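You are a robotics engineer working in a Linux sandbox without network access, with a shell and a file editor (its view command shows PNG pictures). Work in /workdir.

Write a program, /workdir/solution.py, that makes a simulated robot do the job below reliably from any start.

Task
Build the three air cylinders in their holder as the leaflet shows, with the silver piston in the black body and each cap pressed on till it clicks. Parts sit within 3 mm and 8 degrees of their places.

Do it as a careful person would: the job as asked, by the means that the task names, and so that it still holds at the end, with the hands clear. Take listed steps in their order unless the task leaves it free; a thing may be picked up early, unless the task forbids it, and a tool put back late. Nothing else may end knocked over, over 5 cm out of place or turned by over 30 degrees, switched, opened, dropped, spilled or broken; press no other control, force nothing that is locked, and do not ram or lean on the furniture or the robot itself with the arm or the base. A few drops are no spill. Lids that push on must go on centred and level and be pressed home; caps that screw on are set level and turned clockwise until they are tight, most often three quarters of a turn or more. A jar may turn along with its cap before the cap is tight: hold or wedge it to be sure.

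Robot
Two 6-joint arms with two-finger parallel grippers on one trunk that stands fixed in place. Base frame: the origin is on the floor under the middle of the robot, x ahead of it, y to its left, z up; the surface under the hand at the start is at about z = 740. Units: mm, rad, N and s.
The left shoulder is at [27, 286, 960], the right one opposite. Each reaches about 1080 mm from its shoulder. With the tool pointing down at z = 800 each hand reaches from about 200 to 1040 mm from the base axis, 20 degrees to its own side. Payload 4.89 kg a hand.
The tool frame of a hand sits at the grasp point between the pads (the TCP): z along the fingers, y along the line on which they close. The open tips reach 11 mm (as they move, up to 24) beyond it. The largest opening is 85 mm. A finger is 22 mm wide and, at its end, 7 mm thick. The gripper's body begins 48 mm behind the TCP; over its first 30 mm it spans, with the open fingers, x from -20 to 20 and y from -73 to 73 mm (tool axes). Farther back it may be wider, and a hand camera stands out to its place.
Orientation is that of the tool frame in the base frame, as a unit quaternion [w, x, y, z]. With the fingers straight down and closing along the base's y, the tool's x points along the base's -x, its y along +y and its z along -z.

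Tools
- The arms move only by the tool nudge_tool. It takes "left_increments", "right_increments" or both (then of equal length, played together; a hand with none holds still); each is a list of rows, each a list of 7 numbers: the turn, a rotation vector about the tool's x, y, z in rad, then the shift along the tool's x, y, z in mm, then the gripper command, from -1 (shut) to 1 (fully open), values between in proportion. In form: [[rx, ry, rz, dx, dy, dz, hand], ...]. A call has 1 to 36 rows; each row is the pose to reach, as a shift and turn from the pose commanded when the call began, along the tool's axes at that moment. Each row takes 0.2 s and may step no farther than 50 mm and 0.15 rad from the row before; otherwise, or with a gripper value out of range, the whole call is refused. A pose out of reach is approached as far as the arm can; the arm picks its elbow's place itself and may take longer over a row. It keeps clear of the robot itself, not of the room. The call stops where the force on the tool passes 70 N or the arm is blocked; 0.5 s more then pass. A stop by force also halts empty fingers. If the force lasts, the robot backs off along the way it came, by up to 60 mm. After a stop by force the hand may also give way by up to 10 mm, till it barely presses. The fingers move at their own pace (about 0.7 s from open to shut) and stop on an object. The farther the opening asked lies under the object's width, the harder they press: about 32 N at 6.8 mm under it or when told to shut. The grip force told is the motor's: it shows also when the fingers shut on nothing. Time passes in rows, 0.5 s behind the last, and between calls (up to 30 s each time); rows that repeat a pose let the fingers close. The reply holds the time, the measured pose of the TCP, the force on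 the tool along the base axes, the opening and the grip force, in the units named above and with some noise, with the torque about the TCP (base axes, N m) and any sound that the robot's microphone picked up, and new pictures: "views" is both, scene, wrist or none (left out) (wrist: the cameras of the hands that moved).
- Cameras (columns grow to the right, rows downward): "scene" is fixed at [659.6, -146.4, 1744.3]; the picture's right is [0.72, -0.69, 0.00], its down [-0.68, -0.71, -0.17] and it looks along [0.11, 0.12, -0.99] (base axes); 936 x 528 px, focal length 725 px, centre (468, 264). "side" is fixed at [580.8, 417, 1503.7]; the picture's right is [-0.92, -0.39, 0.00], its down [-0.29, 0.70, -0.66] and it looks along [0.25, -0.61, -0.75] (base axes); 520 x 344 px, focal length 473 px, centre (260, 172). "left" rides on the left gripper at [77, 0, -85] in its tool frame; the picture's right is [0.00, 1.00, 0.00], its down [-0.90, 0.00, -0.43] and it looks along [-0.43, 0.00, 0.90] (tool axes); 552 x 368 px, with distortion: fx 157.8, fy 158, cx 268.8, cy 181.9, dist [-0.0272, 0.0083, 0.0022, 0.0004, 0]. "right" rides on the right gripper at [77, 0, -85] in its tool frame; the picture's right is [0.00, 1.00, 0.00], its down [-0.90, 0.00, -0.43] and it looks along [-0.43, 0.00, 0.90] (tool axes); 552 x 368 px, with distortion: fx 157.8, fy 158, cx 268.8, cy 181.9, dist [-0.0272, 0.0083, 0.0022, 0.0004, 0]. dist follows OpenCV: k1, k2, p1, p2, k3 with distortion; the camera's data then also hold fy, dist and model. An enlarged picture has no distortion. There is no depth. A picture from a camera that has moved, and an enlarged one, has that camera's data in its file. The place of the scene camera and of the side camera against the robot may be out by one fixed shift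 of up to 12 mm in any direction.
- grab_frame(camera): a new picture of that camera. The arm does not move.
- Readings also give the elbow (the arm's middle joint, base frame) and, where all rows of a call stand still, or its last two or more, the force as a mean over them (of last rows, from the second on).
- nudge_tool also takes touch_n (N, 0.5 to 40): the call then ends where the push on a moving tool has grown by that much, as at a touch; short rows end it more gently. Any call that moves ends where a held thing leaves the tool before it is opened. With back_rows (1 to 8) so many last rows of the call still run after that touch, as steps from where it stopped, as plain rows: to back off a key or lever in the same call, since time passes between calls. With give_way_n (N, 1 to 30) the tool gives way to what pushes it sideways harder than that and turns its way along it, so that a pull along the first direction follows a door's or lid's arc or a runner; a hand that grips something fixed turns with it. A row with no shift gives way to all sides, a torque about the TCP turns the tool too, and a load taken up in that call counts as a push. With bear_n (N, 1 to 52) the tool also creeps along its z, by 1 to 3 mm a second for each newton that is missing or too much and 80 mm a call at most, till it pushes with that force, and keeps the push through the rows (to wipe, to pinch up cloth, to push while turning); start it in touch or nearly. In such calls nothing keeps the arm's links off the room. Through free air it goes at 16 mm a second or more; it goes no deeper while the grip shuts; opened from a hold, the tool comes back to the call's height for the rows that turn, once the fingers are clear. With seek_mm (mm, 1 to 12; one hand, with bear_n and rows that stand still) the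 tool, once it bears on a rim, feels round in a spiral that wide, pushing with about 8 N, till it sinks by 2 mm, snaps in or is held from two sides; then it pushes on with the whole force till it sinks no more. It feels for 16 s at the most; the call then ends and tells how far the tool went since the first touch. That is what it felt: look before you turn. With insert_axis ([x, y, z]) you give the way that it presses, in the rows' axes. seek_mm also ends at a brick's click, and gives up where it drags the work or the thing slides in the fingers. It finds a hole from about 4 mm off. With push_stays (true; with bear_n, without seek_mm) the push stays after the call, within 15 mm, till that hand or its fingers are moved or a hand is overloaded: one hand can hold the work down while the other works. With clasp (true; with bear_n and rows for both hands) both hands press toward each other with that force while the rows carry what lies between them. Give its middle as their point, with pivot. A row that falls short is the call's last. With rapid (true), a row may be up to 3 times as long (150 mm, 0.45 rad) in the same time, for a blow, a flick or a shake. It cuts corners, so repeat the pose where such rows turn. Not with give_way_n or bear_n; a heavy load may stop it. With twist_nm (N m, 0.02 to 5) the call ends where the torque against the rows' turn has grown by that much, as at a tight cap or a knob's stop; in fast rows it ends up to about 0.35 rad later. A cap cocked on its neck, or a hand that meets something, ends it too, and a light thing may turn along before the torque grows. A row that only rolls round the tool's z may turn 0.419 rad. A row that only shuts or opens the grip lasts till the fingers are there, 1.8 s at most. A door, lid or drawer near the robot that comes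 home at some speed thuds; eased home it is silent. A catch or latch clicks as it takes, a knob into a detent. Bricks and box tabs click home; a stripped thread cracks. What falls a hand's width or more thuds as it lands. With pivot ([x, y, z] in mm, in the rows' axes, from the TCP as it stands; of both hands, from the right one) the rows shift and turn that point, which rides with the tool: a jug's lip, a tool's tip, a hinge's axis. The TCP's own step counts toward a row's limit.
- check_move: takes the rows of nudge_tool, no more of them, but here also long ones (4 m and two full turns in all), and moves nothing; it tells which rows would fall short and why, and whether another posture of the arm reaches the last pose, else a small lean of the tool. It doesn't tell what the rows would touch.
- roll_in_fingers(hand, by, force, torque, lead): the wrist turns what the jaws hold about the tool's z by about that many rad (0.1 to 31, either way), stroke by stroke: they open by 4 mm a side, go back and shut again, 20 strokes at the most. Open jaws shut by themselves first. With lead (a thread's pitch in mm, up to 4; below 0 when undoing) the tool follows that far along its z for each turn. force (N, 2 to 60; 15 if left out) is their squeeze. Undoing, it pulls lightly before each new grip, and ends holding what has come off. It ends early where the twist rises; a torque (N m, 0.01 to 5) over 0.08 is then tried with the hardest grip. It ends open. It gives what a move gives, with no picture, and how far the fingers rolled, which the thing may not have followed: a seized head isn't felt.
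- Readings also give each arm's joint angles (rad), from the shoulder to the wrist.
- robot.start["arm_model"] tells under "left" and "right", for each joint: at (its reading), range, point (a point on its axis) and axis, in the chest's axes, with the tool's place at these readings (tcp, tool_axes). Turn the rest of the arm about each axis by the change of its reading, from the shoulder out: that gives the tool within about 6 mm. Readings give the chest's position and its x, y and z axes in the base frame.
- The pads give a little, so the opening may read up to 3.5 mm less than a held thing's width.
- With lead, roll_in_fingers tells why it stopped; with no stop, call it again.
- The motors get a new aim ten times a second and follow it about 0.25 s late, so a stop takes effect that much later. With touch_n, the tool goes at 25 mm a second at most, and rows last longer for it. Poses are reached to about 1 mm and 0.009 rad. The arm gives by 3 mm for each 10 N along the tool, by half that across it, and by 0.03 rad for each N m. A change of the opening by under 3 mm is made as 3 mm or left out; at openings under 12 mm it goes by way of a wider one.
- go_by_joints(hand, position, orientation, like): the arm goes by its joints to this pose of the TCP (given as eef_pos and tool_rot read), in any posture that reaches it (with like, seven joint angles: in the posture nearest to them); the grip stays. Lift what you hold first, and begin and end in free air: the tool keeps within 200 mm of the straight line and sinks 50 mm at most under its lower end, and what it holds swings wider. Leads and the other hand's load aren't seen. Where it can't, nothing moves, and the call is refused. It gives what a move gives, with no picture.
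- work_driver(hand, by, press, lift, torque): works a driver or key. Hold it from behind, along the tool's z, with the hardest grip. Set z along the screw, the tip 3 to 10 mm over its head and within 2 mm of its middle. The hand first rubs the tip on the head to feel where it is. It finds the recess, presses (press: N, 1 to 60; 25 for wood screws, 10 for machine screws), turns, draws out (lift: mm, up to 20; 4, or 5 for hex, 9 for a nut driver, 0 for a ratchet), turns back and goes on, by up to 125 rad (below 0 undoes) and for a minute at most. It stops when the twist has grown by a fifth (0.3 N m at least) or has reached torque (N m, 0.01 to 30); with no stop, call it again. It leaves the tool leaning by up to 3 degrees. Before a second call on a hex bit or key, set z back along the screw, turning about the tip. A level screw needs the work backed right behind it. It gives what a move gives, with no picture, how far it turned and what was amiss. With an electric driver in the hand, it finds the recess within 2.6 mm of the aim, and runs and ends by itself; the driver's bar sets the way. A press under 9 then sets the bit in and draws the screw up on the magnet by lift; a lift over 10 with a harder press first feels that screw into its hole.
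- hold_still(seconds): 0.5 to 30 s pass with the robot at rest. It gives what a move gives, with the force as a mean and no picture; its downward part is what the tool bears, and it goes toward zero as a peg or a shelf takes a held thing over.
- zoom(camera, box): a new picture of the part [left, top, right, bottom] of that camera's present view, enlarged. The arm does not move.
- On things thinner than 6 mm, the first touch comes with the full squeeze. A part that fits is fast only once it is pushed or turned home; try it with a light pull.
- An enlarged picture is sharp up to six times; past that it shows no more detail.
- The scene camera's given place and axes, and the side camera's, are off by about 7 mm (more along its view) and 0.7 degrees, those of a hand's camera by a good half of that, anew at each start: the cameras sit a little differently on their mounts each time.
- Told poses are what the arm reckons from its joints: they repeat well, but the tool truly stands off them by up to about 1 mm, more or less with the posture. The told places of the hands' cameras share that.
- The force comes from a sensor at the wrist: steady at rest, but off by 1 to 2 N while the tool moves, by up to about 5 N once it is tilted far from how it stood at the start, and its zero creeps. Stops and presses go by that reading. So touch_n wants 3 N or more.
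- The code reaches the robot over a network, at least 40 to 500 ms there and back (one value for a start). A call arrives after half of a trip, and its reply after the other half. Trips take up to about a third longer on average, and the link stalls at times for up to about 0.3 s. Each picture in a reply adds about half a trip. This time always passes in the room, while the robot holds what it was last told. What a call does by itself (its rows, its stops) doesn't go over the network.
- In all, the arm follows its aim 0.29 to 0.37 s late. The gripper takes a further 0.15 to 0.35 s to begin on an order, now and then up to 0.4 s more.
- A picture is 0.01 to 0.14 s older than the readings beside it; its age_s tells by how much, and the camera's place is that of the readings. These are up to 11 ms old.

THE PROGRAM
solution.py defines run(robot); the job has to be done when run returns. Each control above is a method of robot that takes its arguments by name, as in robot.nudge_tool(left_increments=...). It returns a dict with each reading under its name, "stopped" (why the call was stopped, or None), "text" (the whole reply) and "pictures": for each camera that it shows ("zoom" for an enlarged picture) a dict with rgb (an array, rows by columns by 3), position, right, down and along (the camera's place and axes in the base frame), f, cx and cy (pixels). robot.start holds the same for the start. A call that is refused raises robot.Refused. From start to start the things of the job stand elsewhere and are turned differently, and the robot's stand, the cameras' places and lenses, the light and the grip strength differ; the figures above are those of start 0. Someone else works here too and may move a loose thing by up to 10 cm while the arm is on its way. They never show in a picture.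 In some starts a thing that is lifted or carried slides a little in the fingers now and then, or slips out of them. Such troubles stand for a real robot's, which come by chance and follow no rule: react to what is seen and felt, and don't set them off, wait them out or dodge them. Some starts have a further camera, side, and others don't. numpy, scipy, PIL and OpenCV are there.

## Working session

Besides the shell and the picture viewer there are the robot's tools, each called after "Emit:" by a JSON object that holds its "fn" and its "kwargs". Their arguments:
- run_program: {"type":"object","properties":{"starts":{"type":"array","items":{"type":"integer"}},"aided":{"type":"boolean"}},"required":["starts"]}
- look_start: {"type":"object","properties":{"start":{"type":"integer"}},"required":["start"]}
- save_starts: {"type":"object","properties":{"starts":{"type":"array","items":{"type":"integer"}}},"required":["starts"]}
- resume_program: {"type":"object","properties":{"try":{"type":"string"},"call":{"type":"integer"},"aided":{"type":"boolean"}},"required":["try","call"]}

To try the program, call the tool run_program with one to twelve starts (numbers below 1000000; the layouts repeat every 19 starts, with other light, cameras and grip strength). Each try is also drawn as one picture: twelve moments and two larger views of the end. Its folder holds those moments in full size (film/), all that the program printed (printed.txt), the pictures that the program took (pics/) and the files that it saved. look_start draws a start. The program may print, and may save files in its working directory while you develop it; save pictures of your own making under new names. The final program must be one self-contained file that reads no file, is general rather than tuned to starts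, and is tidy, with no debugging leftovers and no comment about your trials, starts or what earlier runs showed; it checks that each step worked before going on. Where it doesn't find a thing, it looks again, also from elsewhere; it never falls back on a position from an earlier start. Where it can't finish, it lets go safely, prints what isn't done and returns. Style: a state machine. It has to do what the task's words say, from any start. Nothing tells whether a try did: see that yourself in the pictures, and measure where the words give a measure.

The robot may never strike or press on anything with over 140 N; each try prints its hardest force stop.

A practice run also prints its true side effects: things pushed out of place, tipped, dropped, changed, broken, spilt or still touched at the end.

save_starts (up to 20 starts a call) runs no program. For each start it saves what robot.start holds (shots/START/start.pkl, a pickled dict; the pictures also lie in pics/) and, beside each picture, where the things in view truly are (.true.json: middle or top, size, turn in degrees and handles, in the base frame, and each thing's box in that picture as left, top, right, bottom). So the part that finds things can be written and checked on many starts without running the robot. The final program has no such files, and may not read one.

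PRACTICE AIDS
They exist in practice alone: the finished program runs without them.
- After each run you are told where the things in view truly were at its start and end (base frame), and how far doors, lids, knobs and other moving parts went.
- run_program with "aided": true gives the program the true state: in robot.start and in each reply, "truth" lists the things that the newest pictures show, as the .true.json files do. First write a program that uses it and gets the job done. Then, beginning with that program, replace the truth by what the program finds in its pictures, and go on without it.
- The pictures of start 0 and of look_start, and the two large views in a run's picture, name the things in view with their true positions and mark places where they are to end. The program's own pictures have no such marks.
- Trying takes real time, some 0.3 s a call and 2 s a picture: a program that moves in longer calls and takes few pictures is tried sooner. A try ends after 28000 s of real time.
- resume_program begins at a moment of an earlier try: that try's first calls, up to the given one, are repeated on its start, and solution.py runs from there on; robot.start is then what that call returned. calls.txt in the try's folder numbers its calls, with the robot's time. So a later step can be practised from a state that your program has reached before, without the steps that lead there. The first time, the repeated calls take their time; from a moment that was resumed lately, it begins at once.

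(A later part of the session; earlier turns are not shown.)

```bash
cd /workdir; ls; ls src dev runs; wc -l src/*.py; cat src/a_vision.py
```

```text
dev
out
pics
runs
shots
solution.py
src
src_v1
start0
dev:
base.py
build.sh
cal0.py
core1.py
e1.py
e2.py
feat.py
lay.py
mock.py
mock0.py
mont.py
ortho.py
pics.py
prof.py
reach.py
sheet.py
t1.py
t2.py
tr.sh
vis.py
wrap.py

runs:
002_start0
003_start0
004_start0
004_start1
004_start5
005_start20
005_start21
005_start22
005_start23
005_start24
005_start25
005_start26
005_start27

src:
a_vision.py
b_arm.py
c_job.py
  638 src/a_vision.py
  212 src/b_arm.py
  594 src/c_job.py
 1444 total
"""Builds three air cylinders in their holder: bodies, pistons, springs, caps.

The scene camera gives a rough map. Each hand camera is calibrated on the holder's rings and then
measures the parts on the table, in the fingers and in the holder by fitting their outlines.
Lengths are in mm, angles in rad, forces in N; places are in the base frame unless said otherwise.
"""

import functools
import itertools
import math
from dataclasses import dataclass, replace
from enum import Enum, auto

import cv2
import numpy as np
from scipy import ndimage
from scipy.optimize import least_squares
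from scipy.spatial.transform import Rotation

AHEAD, LEFT, UP = np.eye(3)
TABLE_Z = 740.0
WORK_AREA = np.array([[560.0, -720.0], [1100.0, 420.0]])


# ------------------------------------------------------------------------------------ geometry

def unit(v):
    v = np.asarray(v, float)
    return v / np.maximum(np.linalg.norm(v, axis=-1, keepdims=True), 1e-9)


def turn(rotvec):
    return Rotation.from_rotvec(rotvec).as_matrix()


def wrapped(angle):
    return (angle + math.pi) % (2 * math.pi) - math.pi


def at_height(point, z):
    return np.array([point[0], point[1], z])


def circle(count):
    angles = (np.arange(count) + 0.5) * 2 * math.pi / count
    return np.stack([np.cos(angles), np.sin(angles), 0 * angles], 1)


def grid(*axes):
    return np.stack(np.meshgrid(*axes, indexing="ij"), -1).astype(float)


def spread(radius, step):
    count = round(radius / step)
    return np.arange(-count, count + 1) * step


def tool_axes(yaw, lean=0.0):
    """Fingers down, camera behind them, their tips swung forward by lean."""
    return turn(UP * yaw) @ turn(-LEFT * lean) @ np.diag([-1.0, 1.0, -1.0])


def tip_reach(gap):
    """How far the fingertips stand beyond the TCP."""
    return float(np.interp(gap, [0, 14, 30, 40, 50, 60, 85], [24.4, 24.4, 23.5, 22.5, 21.0, 18.9, 11.2]))


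def finger_boxes(gap):
    """Pads, brackets, links and housing as (low corner, high corner) in the tool frame."""
    inner, tip = gap / 2, tip_reach(gap)
    half = np.array([[(-11.5, inner - 0.8, -20), (11.5, inner + 8, tip + 0.7)],
                     [(-9, inner + 5, -40), (9, inner + 15, tip - 7)],
                     [(-15, inner - 0.8, -70), (15, inner + 38, tip - 35)],
                     [(-25, 0, -200), (25, 75, -45)]])
    return np.concatenate([half, half * [1, -1, 1]])


# ----------------------------------------------------------------------------------- the parts

@dataclass(frozen=True, eq=False)
class Kind:
    """A round part. Heights count from its foot."""
    name: str
    paint: str
    radius: float
    height: float
    solids: tuple           # (inner radius, outer radius, from, to): what blocks the view
    rims: tuple             # (radius, height) of the circular edges
    walls: tuple            # (radius, from, to) of the cylinders that draw a silhouette
    blur: float = 0.08      # how far the edges in a picture stray from that outline
    grip_width: float = 0.0
    grip_height: float = 0.0    # lowest corner of the fingers
    entry_z: float = 0.0        # foot when it first meets its mate
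    release_z: float = 0.0      # foot when the fingers can bring it no deeper
    home_z: float = 0.0         # foot in the finished cylinder
    turning_grip: float = 0.0   # where the fingers take it when it has fallen over
    lying_tilt: float = math.pi / 2

    @property
    def rests(self):
        """The tilts at which it can be put down, each with a cost."""
        return (0.0, 0.0), (40.0, self.lying_tilt), (40.0, -self.lying_tilt)


def body_kind(paint, bore):
    return Kind(f"{paint} body", paint, 20, 25,
                solids=((16.8, 19.4, 0.5, 24.5), (bore + 1, 19.4, 0.5, 20.7), (0, 19.4, 0.6, 4)),
                rims=((20, 0.5), (20, 24.4), (16, 24.4), (bore, 20)), walls=((20, 0.5, 24.4),),
                grip_width=40, grip_height=12.5, entry_z=759, release_z=750, home_z=750, turning_grip=19)


def piston_kind(paint, head):
    return Kind(f"{paint} piston", paint, head, 40,
                solids=((0, head - 0.4, 0.4, 5.7), (0, 4.7, 5, 37), (0, 3.9, 36, 39.8)),
                rims=((head, 0.3), (head, 6), (4.1, 40)), walls=((5, 7, 37), (head, 0.5, 5.5)),
                grip_width=10, grip_height=24.5, entry_z=771, release_z=754, home_z=754, turning_grip=30,
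                lying_tilt=math.pi / 2 + (head - 5) / 35)


BODIES = (body_kind("red", 10.5), body_kind("black", 8.5), body_kind("silver", 10.5))
BLACK_PISTON, SILVER_PISTON = piston_kind("black", 10), piston_kind("silver", 8)
SPRING = Kind("spring", "wire", 7.3, 16, solids=((6.3, 6.9, 1.2, 14.7),),
              rims=((7.25, 1.0), (7.25, 14.9), (6.0, 14.9)), walls=((7.2, 1, 15),), blur=0.2,
              grip_width=14.5, grip_height=6, entry_z=794, release_z=769, home_z=760, turning_grip=16)
CAP = Kind("cap", "blue", 20, 15, solids=((6.5, 19.2, 4.3, 14.7),),
           rims=((19.8, 15), (5.8, 14.5), (20, 4), (15.8, 0.4)), walls=((20, 4, 15),),
           grip_width=40, grip_height=6, entry_z=794, release_z=772.5, home_z=771, turning_grip=16)
RING = Kind("ring", "silver", 27, 9, solids=((21.5, 26.5, 0, 8),), rims=((20.58, 7.6), (26.98, 8.4)), walls=())
KINDS = (*BODIES, BLACK_PISTON, SILVER_PISTON, SPRING, CAP)


@dataclass(eq=False)
class Part:
    kind: Kind
    foot: np.ndarray
    axis: np.ndarray = None
    score: float = 0.0

    def __post_init__(self):
        self.axis = UP if self.axis is None else unit(self.axis)

    @property
    def centre(self):
        return self.foot + self.axis * self.kind.height / 2

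    @property
    def tilt(self):
        return math.atan2(math.hypot(*self.axis[:2]), self.axis[2])

    @property
    def lowest(self):
        slope = math.sin(self.tilt)
        return min(self.foot[2] + z * self.axis[2] - radius * slope for radius, z in self.kind.rims) - 0.4

    @property
    def highest(self):
        return self.centre[2] + (self.kind.height / 2 * abs(self.axis[2]) + self.kind.radius * math.sin(self.tilt))

    @property
    def stands(self):
        return self.tilt < 0.1 and self.foot[2] < TABLE_Z + 4

    def overlaps(self, other):
        return max(self.distance(other.centre) - other.kind.radius, other.distance(self.centre) - self.kind.radius) < -3

    def resting_at(self, point):
        """A copy with its centre over the point and its lowest edge at the point's height."""
        return self.moved(point - at_height(self.centre, self.lowest))

    def moved(self, shift=0.0, rotation=np.eye(3)):
        """A copy, turned about its centre and shifted."""
        axis = rotation @ self.axis
        return replace(self, foot=self.centre + shift - axis * self.kind.height / 2, axis=axis)

    def distance(self, points):
        """From the points to the enclosing cylinder; below zero inside it."""
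        offset = points - self.centre
        along = offset @ self.axis
        across = np.linalg.norm(offset - along[..., None] * self.axis, axis=-1)
        return np.maximum(across - self.kind.radius, abs(along) - self.kind.height / 2)

    def hides(self, points, eye):
        start, ray = points - self.foot, unit(eye - points)
        start_z, ray_z = start @ self.axis, ray @ self.axis
        ray_z = np.where(abs(ray_z) < 1e-6, 1e-6, ray_z)
        start, ray = start - start_z[:, None] * self.axis, ray - ray_z[:, None] * self.axis
        a, b, c = (ray * ray).sum(1) + 1e-12, (start * ray).sum(1), (start * start).sum(1)
        hidden = np.zeros(len(points), bool)
        for inner, outer, low, high in self.kind.solids:
            enter, leave = np.maximum(np.sort([(low - start_z) / ray_z, (high - start_z) / ray_z], 0), 0)
            t = np.stack([enter, leave, np.clip(-b / a, enter, leave)])
            squares = (a * t + 2 * b) * t + c
            hidden |= (leave > enter) & (squares.min(0) < outer ** 2) & (squares.max(0) > inner ** 2)
        return hidden

    def frame(self, eye):
        """Own axes as rows: toward the eye, sideways, along the part."""
        side = unit(np.cross(self.axis, eye - self.foot + 1e-3))
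        return np.stack([np.cross(side, self.axis), side, self.axis])

    def outline(self, view, step, others=()):
        """The edge points that the view shows, and their normals in the picture."""
        frame = self.frame(view.position)
        eye = frame @ (view.position - self.foot)
        points, tangents = [], []
        for radius, z in self.kind.rims:
            spokes = circle(max(12, int(2 * math.pi * radius / step)))
            points.append(radius * spokes + z * UP)
            tangents.append(np.cross(UP, spokes))
        for (radius, low, high), side in itertools.product(self.kind.walls, (1, -1)):
            if eye[0] > 1.2 * radius:
                count, cosine = int((high - low) * unit(eye)[0] / step), radius / eye[0]
                heights = np.linspace(low, high, count + 2)[1:-1, None]
                points.append(radius * np.array([cosine, side * math.sqrt(1 - cosine ** 2), 0]) + heights * UP)
                tangents.append(np.tile(UP, (count, 1)))
        points, tangents = np.vstack(points) @ frame + self.foot, np.vstack(tangents) @ frame
        seen = view.shows(points, (self, *others))
        points, tangents = points[seen], tangents[seen]
        along = unit(view.project(points + 0.1 * tangents) - view.project(points))
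        return points, np.stack([along[:, 1], -along[:, 0]], 1)

    def filling(self, view):
        """Points inside the part's material that the view covers."""
        points = np.vstack([circle(12) * (inner + outer) / 2 + z * UP
                            for inner, outer, low, high in self.kind.solids
                            for z in np.linspace(low, high, 5)[1:-1]])
        points = points @ self.frame(view.position) + self.foot
        return points[view.shows(points)]


@dataclass
class Holder:
    """The plate with three rings; seat 0 is the left one."""
    x: float
    y: float
    yaw: float
    PITCH = 70.0
    FLOOR_Z = 750.0
    RIM_Z = 758.4

    @property
    def centre(self):
        return np.array([self.x, self.y, self.FLOOR_Z])

    def ring(self, seat):
        return Part(RING, self.centre + turn(UP * self.yaw) @ LEFT * self.PITCH * (1 - seat))

    def rings(self):
        return [self.ring(seat) for seat in range(3)]

    def outside(self, points):
        """Level distance from the plate and its two screw tabs."""
        local = abs((points - self.centre) @ turn(UP * self.yaw))[..., :2]
        return np.minimum((local - [36, 112]).max(-1), (local - [14, 137]).max(-1))

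    def distance(self, points):
        plate = np.maximum(self.outside(points), points[..., 2] - self.FLOOR_Z - 1)
        return np.min([plate] + [ring.distance(points) for ring in self.rings()], 0)


@dataclass
class Leaflet:
    """An A3 card that leans back, given by the middle of its lower edge."""
    x: float
    y: float
    yaw: float
    HALF_WIDTH = 210.0
    LEAN = 0.52

    @property
    def axes(self):
        """Columns: into the card, to the left, up its face."""
        return turn(UP * self.yaw) @ turn(LEFT * self.LEAN)

    def local(self, points):
        return (points - [self.x, self.y, TABLE_Z]) @ self.axes

    def distance(self, points):
        """To the card and the space behind it."""
        local = self.local(points)
        return np.maximum(-local[..., 0], abs(local[..., 1]) - self.HALF_WIDTH)

    def hides(self, points, eye):
        points, eye = self.local(points), self.local(eye)
        crossing = eye + (points - eye) * (eye[0] / (eye[0] - points[..., :1]))
        return (points[..., 0] > 0) & (abs(crossing[..., 1]) < self.HALF_WIDTH) & (crossing[..., 2] > 0)


# -------------------------------------------------------------------------------------- vision

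OPPONENT_COLOURS = np.array([[0.58, 0.58, 0.58], [1.6, -1.6, 0.0], [0.6, 0.6, -1.2]], np.float32)
FAINT_EDGE = 0.05


def sample(image, pixels):
    pixels = np.asarray(pixels, np.float32)
    if pixels.size == 0:
        return np.zeros(pixels.shape[:-1] + image.shape[2:], image.dtype)
    values = cv2.remap(image, pixels.reshape(-1, pixels.shape[-2], 2), None, cv2.INTER_LINEAR,
                       borderMode=cv2.BORDER_REPLICATE)
    return values.reshape(pixels.shape[:-1] + image.shape[2:])


def edge_tensor(rgb, sigma):
    """Per pixel: the edge energy, and its share in the two doubled-angle directions."""
    image = cv2.GaussianBlur(np.sqrt(rgb.astype(np.float32) + 4) @ OPPONENT_COLOURS.T, (0, 0), sigma)
    gx, gy = (cv2.Sobel(image, -1, *order) * (sigma / 8) for order in ((1, 0), (0, 1)))
    return np.dstack([(gx * gx + gy * gy).sum(2), (gx * gx - gy * gy).sum(2), 2 * (gx * gy).sum(2)])


def aligned(tensor, normals):
    """Edge energy across the normals less that along them."""
    return (tensor[..., 1] * (normals[:, 0] ** 2 - normals[:, 1] ** 2)
            + tensor[..., 2] * 2 * normals[:, 0] * normals[:, 1])


def hue_of(rgb):
    return np.log((rgb[..., ::2] + 8.0) / (rgb[..., 1:2] + 8.0))


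def has_hue(rgb, hue):
    return (abs(hue_of(rgb) - hue) < [0.11, 0.13]).all(-1)


class View:
    """A picture without distortion and the pose of its camera."""

    def __init__(self, picture, correction=np.zeros(6), hand=None):
        self.rgb, self.focal = picture["rgb"], picture["f"]
        self.middle = np.array([picture["cx"], picture["cy"]])
        self.told_position = np.array(picture["position"], float)
        axes = np.stack([picture["right"], picture["down"], picture["along"]], 1)
        self.told_axes = Rotation.from_matrix(axes).as_matrix()
        self.hand = hand
        self.tensors = {}
        self.grain = max(0.04, 1.3 * math.sqrt(np.percentile(self.tensor(1)[..., 0], 25)))
        self.correct(correction)

    def correct(self, correction):
        """Applies a shift and a turn along the camera's own axes."""
        self.position = self.told_position + self.told_axes @ correction[:3]
        self.axes = self.told_axes @ turn(correction[3:])

    def project(self, points):
        local = (points - self.position) @ self.axes
        return local[..., :2] / np.maximum(local[..., 2:], 1e-3) * self.focal + self.middle

    def pixels_per_mm(self, point):
        return self.focal / ((point - self.position) @ self.axes[:, 2])

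    def colours(self, points):
        return sample(self.rgb, self.project(points)).astype(np.float32)

    def tensor(self, sigma):
        sigma = max(1.0, round(sigma * 2) / 2)
        if sigma not in self.tensors:
            self.tensors[sigma] = edge_tensor(self.rgb, sigma)
        return self.tensors[sigma]

    def shows(self, points, blockers=()):
        pixels = self.project(points)
        seen = ((pixels > 2) & (pixels < np.array(self.rgb.shape[1::-1]) - 3)).all(-1)
        for blocker in blockers:
            seen &= ~blocker.hides(points, self.position)
        if self.hand is not None:
            position, axes, gap = self.hand
            eye, rays = (self.position - position) @ axes, (points - self.position) @ axes + 1e-9
            for corners in finger_boxes(gap):
                a, b = (corners[0] - eye) / rays, (corners[1] - eye) / rays
                enter, leave = np.minimum(a, b).max(-1), np.maximum(a, b).min(-1)
                seen &= ~((enter < leave) & (enter < 1) & (leave > 0))
        return seen


def search(part, views, shifts, blur, others=(), handicap=0.0):
    """The copy of the part, among those shifted so, whose outline lies best on edges; scored -1 to 1."""
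    scores = np.zeros(len(shifts)) - handicap
    for view in views:
        points, normals = part.outline(view, 1.5, others)
        if len(points) >= 12:
            tensor = view.tensor(blur * view.pixels_per_mm(part.centre))
            tensor = sample(tensor, view.project(points + shifts[:, None]))
            scores += (aligned(tensor, normals) / (tensor[..., 0] + FAINT_EDGE ** 2)).mean(1) / len(views)
    return replace(part.moved(shifts[scores.argmax()]), score=float(scores.max()))


def search_level(part, views, radius, step, others=()):
    shifts = grid(spread(radius, step), spread(radius, step), [0]).reshape(-1, 3)
    return search(part, views, shifts, step / 2, others, handicap=0.04 * np.linalg.norm(shifts, axis=1) / radius)


def nearest_edges(view, points, normals, span):
    """For each outline point the edge pixel across it, within about span mm, and the edge's strength."""
    scale = view.pixels_per_mm(points.mean(0))
    steps, pixels = spread(span * scale + 1, 0.5), view.project(points)
    tensor = sample(view.tensor(1), pixels + steps[:, None, None] * normals)
    energy = np.maximum(tensor[..., 0] + aligned(tensor, normals), 0) / 2
    strength = np.sqrt(energy)
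    before, here, after = strength[:-2], strength[1:-1], strength[2:]
    peaks = (here >= before) & (here > after) & (energy > 0.72 * tensor[..., 0])[1:-1]
    merit = peaks * np.sqrt(here) * np.exp(-(steps[1:-1, None] / (span * scale)) ** 2)
    best = merit.argmax(0), np.arange(len(points))
    curvature = np.minimum(before - 2 * here + after, -1e-9)[best]
    offset = steps[1:-1][best[0]] + 0.25 * np.clip((before - after)[best] / curvature, -1, 1)
    return pixels + offset[:, None] * normals, (peaks * here)[best]


def softened(errors, tolerance):
    """Errors whose squares grow only in proportion beyond the tolerance."""
    return errors / (1 + (errors / tolerance) ** 2) ** 0.25


def refine(part, views, freedoms, others=()):
    """Fits the outline to the edges. Each row of freedoms is a likely shift and turn of the part."""
    def posed(amounts):
        motion = amounts @ freedoms
        return part.moved(motion[:3], turn(motion[3:]))

    amounts = np.zeros(len(freedoms))
    for span in (1.2, 0.7, 0.5):
        now, matches = posed(amounts), []
        for view in views:
            points, normals = now.outline(view, 0.6, others)
            if len(points) >= 12:
                edges, strength = nearest_edges(view, points, normals, span)
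                weights = strength / (strength + 3 * view.grain) / math.sqrt(len(points) / 10) / part.kind.blur
                matches.append((view, points - now.centre, normals, edges, weights))

        def misfit(change):
            motion, errors = change @ freedoms, [amounts + change]
            for view, spokes, normals, edges, weights in matches:
                pixels = view.project(spokes @ turn(motion[3:]).T + now.centre + motion[:3])
                gaps = ((pixels - edges) * normals).sum(1) / view.pixels_per_mm(now.centre)
                errors.append(softened(gaps, span / 3) * weights)
            return np.concatenate(errors)

        amounts = amounts + least_squares(misfit, 0 * amounts).x
    return scored(posed(amounts), views, others)


def scored(part, views, others=()):
    """A copy whose score is the share of its outline that runs on sharp edges."""
    shares = []
    for view in views:
        points, normals = part.outline(view, 0.8, others)
        if len(points) < 12:
            shares.append(0.0)
            continue
        scale = view.pixels_per_mm(part.centre)
        slack = 0.4 + 0.6 / scale
        edges, strength = nearest_edges(view, points, normals, slack)
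        near = np.linalg.norm(edges - view.project(points), axis=1) < slack * scale
        shares.append(np.mean(near * np.clip((strength - 1.8 * view.grain) / 0.1, 0, 1)))
    return replace(part, score=float(np.mean(shares)) * (1.2 if part.kind is SPRING else 1))


def shift_freedoms(level, upward):
    return np.diag([level, level, upward, 0, 0, 0])[:3]


def paint_share(part, view, ground):
    """How much of the part's area looks like its paint, next to a table of the colour ground; 0 to 1."""
    points = part.filling(view)
    if len(points) < 8:
        return 0.0
    red, green, blue = (view.colours(points) + 4).T / (ground[:, None] + 4)
    is_red, is_blue = (red > 1.7 * green) & (red > 0.5), (blue > 1.8 * red) & (blue > 0.7)
    plain = ~is_red & ~is_blue
    dark = plain & (np.maximum(green, blue) < 0.42)
    busy = sample(view.tensor(1), view.project(points))[:, 0] > 0.35 ** 2
    metal = plain.mean() * min(1, 2 * np.mean(~dark))
    return float({"red": is_red.mean(), "blue": is_blue.mean(), "black": dark.mean(),
                  "silver": metal * min(1, 2.5 * np.mean(busy | (red > 1.06 * green))),
                  "wire": metal * min(1, 1.3 * busy.mean())}[part.kind.paint])


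def find_holder(view, middle, half_size, step, yaws):
    """The best row of three bright rings whose centre lies in this area, and its contrast."""
    plane = grid(*(m + spread(h + 110, step) for m, h in zip(middle, half_size)), [Holder.RIM_Z])[:, :, 0]
    inside = (abs(plane[..., :2] - middle) <= half_size).all(-1)
    image = np.log(view.colours(plane)[..., 0] + 10)
    radii = np.linalg.norm(grid(spread(34, step), spread(34, step)), axis=-1)

    def band(inner, outer):
        kernel = ((radii >= inner) & (radii < outer)).astype(np.float32)
        return cv2.filter2D(image, -1, kernel / kernel.sum())

    rings = band(21.5, 26.5) - np.maximum(band(0, 18), band(29, 33))
    found = []
    for yaw in yaws:
        pitch = Holder.PITCH / step * np.array([-math.sin(yaw), math.cos(yaw)])
        row = (rings + ndimage.shift(rings, pitch, order=1) + ndimage.shift(rings, -pitch, order=1))[inside] / 3
        found.append((Holder(*plane[inside][row.argmax(), :2], yaw), float(row.max())))
    return max(found, key=lambda pair: pair[1])


def find_leaflet(view, holder):
    """The card behind the holder, by the step from table to paper along its lower edge and corners."""
    width = Leaflet.HALF_WIDTH
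    border = [(0, y, 0) for y in spread(width - 10, 20)]
    border += [(0, side * width, z) for side in (1, -1) for z in range(15, 100, 10)]
    inward = np.array([UP if z == 0 else -np.sign(y) * LEFT for _, y, z in border])
    places = grid(holder.x + np.arange(40, 260, 3), holder.y + spread(200, 4), [TABLE_Z]).reshape(-1, 1, 3)
    found = []
    for yaw in holder.yaw + spread(0.24, 0.02):
        axes = Leaflet(0, 0, yaw).axes
        paper, table = (np.log(view.colours(places + (border + side * 4 * inward) @ axes.T)[..., 0] + 10)
                        for side in (1, -1))
        contrast = np.clip(paper - table, -0.4, 0.4).mean(1)
        found.append((contrast.max(), Leaflet(*places[contrast.argmax(), 0, :2], yaw)))
    return max(found, key=lambda pair: pair[0])[1]


def table_hue(view, holder):
    """The table's hue in this camera, taken next to the holder."""
    points = grid(holder.x + spread(80, 4), holder.y + spread(180, 4), [TABLE_Z]).reshape(-1, 3)
    points = points[view.shows(points) & (holder.outside(points) > 8)]
    return np.median(hue_of(view.colours(points)), 0)


def edge_map(view):
    """A millimetre grid just above the table where the view covers it, and the edges seen on it."""
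    plane = grid(np.arange(*WORK_AREA[:, 0]), np.arange(*WORK_AREA[:, 1]), [TABLE_Z + 12])[:, :, 0]
    seen = view.shows(plane[::4, ::4]).repeat(4, 0).repeat(4, 1)[:len(plane), :plane.shape[1]]
    crop = ndimage.find_objects(seen.astype(int))[0] if seen.any() else np.s_[:4, :4]
    return plane[crop], edge_tensor(view.colours(plane[crop]), 1.5) * seen[crop][..., None]


def peaks(image, spacing, least):
    return (image == ndimage.maximum_filter(image, spacing)) & (image > least)


def round_spots(view):
    """Places where edges run round a small or a large circle, with that circle's radius."""
    plane, tensor = edge_map(view)
    flow = tensor[..., 1:] / (tensor[..., :1] + 4 * FAINT_EDGE ** 2)
    down, right = np.mgrid[-25:26, -25:26]
    spots = []
    for inner, outer in ((4, 10), (18, 22)):
        band = (np.hypot(down, right) >= inner) & (np.hypot(down, right) <= outer)
        kernel = band * np.exp(2j * np.arctan2(down, right)) / band.sum()
        roundness = cv2.filter2D(flow[..., 0], -1, kernel.real) + cv2.filter2D(flow[..., 1], -1, kernel.imag)
        spots += [(point, outer) for point in plane[peaks(roundness, 17, 0.12)]]
    return spots


def busy_spots(view, size):
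    """Places where edges crowd together on a patch of about this radius."""
    plane, tensor = edge_map(view)
    density = cv2.GaussianBlur(tensor[..., 0] / (tensor[..., 0] + 0.2 ** 2), (0, 0), 0.7 * size)
    return plane[peaks(density, 15, 0.1)]


@dataclass
class Table:
    """The table as one camera sees it, with the things that stay on it."""
    hue: np.ndarray
    holder: Holder
    leaflet: Leaflet

    def colour(self, view, spot, radius):
        """The colour of the bare table round the spot; None if the spot is not on the table."""
        around = at_height(spot, TABLE_Z) + circle(48) * radius
        around = around[view.shows(around, [self.leaflet]) & (self.holder.outside(around) > 0)]
        colours = view.colours(around)
        bare = has_hue(colours, self.hue)
        if len(around) < 8 or bare.mean() < 0.4 or self.leaflet.hides(spot, view.position):
            return None
        return np.median(colours[bare], 0)

    def standing_parts(self, view):
        """Upright parts on the table, each with a score; overlapping readings are still included."""
        found = []
        for spot, size in round_spots(view):
            ground = self.colour(view, spot, size + 14)
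            if ground is None or self.holder.outside(spot) < 0:
                continue
            for kind in KINDS:
                if (kind.radius > 15) != (size > 15):
                    continue
                part = search_level(Part(kind, at_height(spot, TABLE_Z)), [view], 12, 2)
                whole = view.shows(part.foot + circle(8) * kind.radius).mean() > 0.7
                if whole and self.holder.outside(part.foot) > kind.radius - 10 and part.score > 0.15:
                    if paint_share(part, view, ground) > 0.3:
                        part = refine(search_level(part, [view], 1.5, 0.5), [view], shift_freedoms(2, 0.5))
                        found.append(replace(part, score=part.score * paint_share(part, view, ground)))
        return [part for part in found if part.score > 0.3]

    def part_at(self, kind, spot, views, others, upright_favour):
        """The part of this kind that lies or stands near the spot, in whatever attitude fits best."""
        grounds = [self.colour(view, spot, 60) for view in views]
        if all(ground is None for ground in grounds):
            return Part(kind, spot)
        floors = [TABLE_Z]
        if self.holder.outside(spot) < kind.radius + 10:
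            floors += [Holder.FLOOR_Z, Holder.RIM_Z, CAP.home_z + 4]
        guesses = [search_level(Part(kind, spot, axis).resting_at(at_height(spot, z)), views, 14, 2, others)
                   for axis, z in itertools.product(attitudes(), floors)]
        fits = [settle(guess, views, others) for guess in sorted(guesses, key=lambda guess: -guess.score)[:6]]
        standing = search_level(Part(kind, at_height(guesses[0].foot, TABLE_Z)), views, 2, 0.5, others)
        fits.append(refine(standing, views, shift_freedoms(2, 1), others))
        for fit in fits:
            fit.score *= max(paint_share(fit, view, ground) for view, ground in zip(views, grounds)
                             if ground is not None)
        self.fits = fits
        return max(fits, key=lambda fit: evidence(fit, views, others) * (upright_favour if fit is fits[-1] else 1))


def attitudes():
    """Directions of a part's axis, upright first; closest together where it lies flat."""
    for tilt, count in ((0, 1), (0.35, 7), (0.75, 12), (1.2, 16), (1.65, 24), (2.1, 14), (2.65, 8), (math.pi, 1)):
        yield from circle(count) * math.sin(tilt) + UP * math.cos(tilt)


def settle(part, views, others):
    """From a rough pose to the fitted one, free in place and tilt."""
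    across = part.frame(views[0].position)[:2]
    for step, swing in ((1.5, 0.13), (0.7, 0.05)):
        shifts = grid(spread(2 * step, step), spread(2 * step, step), spread(3 * step, 1.5 * step)).reshape(-1, 3)
        part = max((search(part.moved(0, turn(tilt @ across)), views, shifts, step / 2, others,
                           handicap=0.1 * np.linalg.norm(tilt) + 0.004 * abs(shifts[:, 2]))
                    for tilt in grid(spread(swing, swing), spread(swing, swing)).reshape(-1, 2)),
                   key=lambda guess: guess.score)
    return refine(part, views, np.vstack([shift_freedoms(2, 2), np.c_[0 * across, 0.05 * across]]), others)


def evidence(part, views, others):
    """The length of outline that a reading explains, less a share of all that it claims."""
    return (part.score - 0.25) * math.sqrt(sum(len(part.outline(view, 1, others)[0]) for view in views))


def best_readings(parts):
    """Of readings that overlap, the one that explains the most."""
    kept = []
    for part in sorted(parts, key=lambda p: -p.score * math.sqrt(p.kind.radius) * (p.score > 0.4) - p.score):
        if not any(part.overlaps(other) for other in kept):
            kept.append(part)
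    return kept
```

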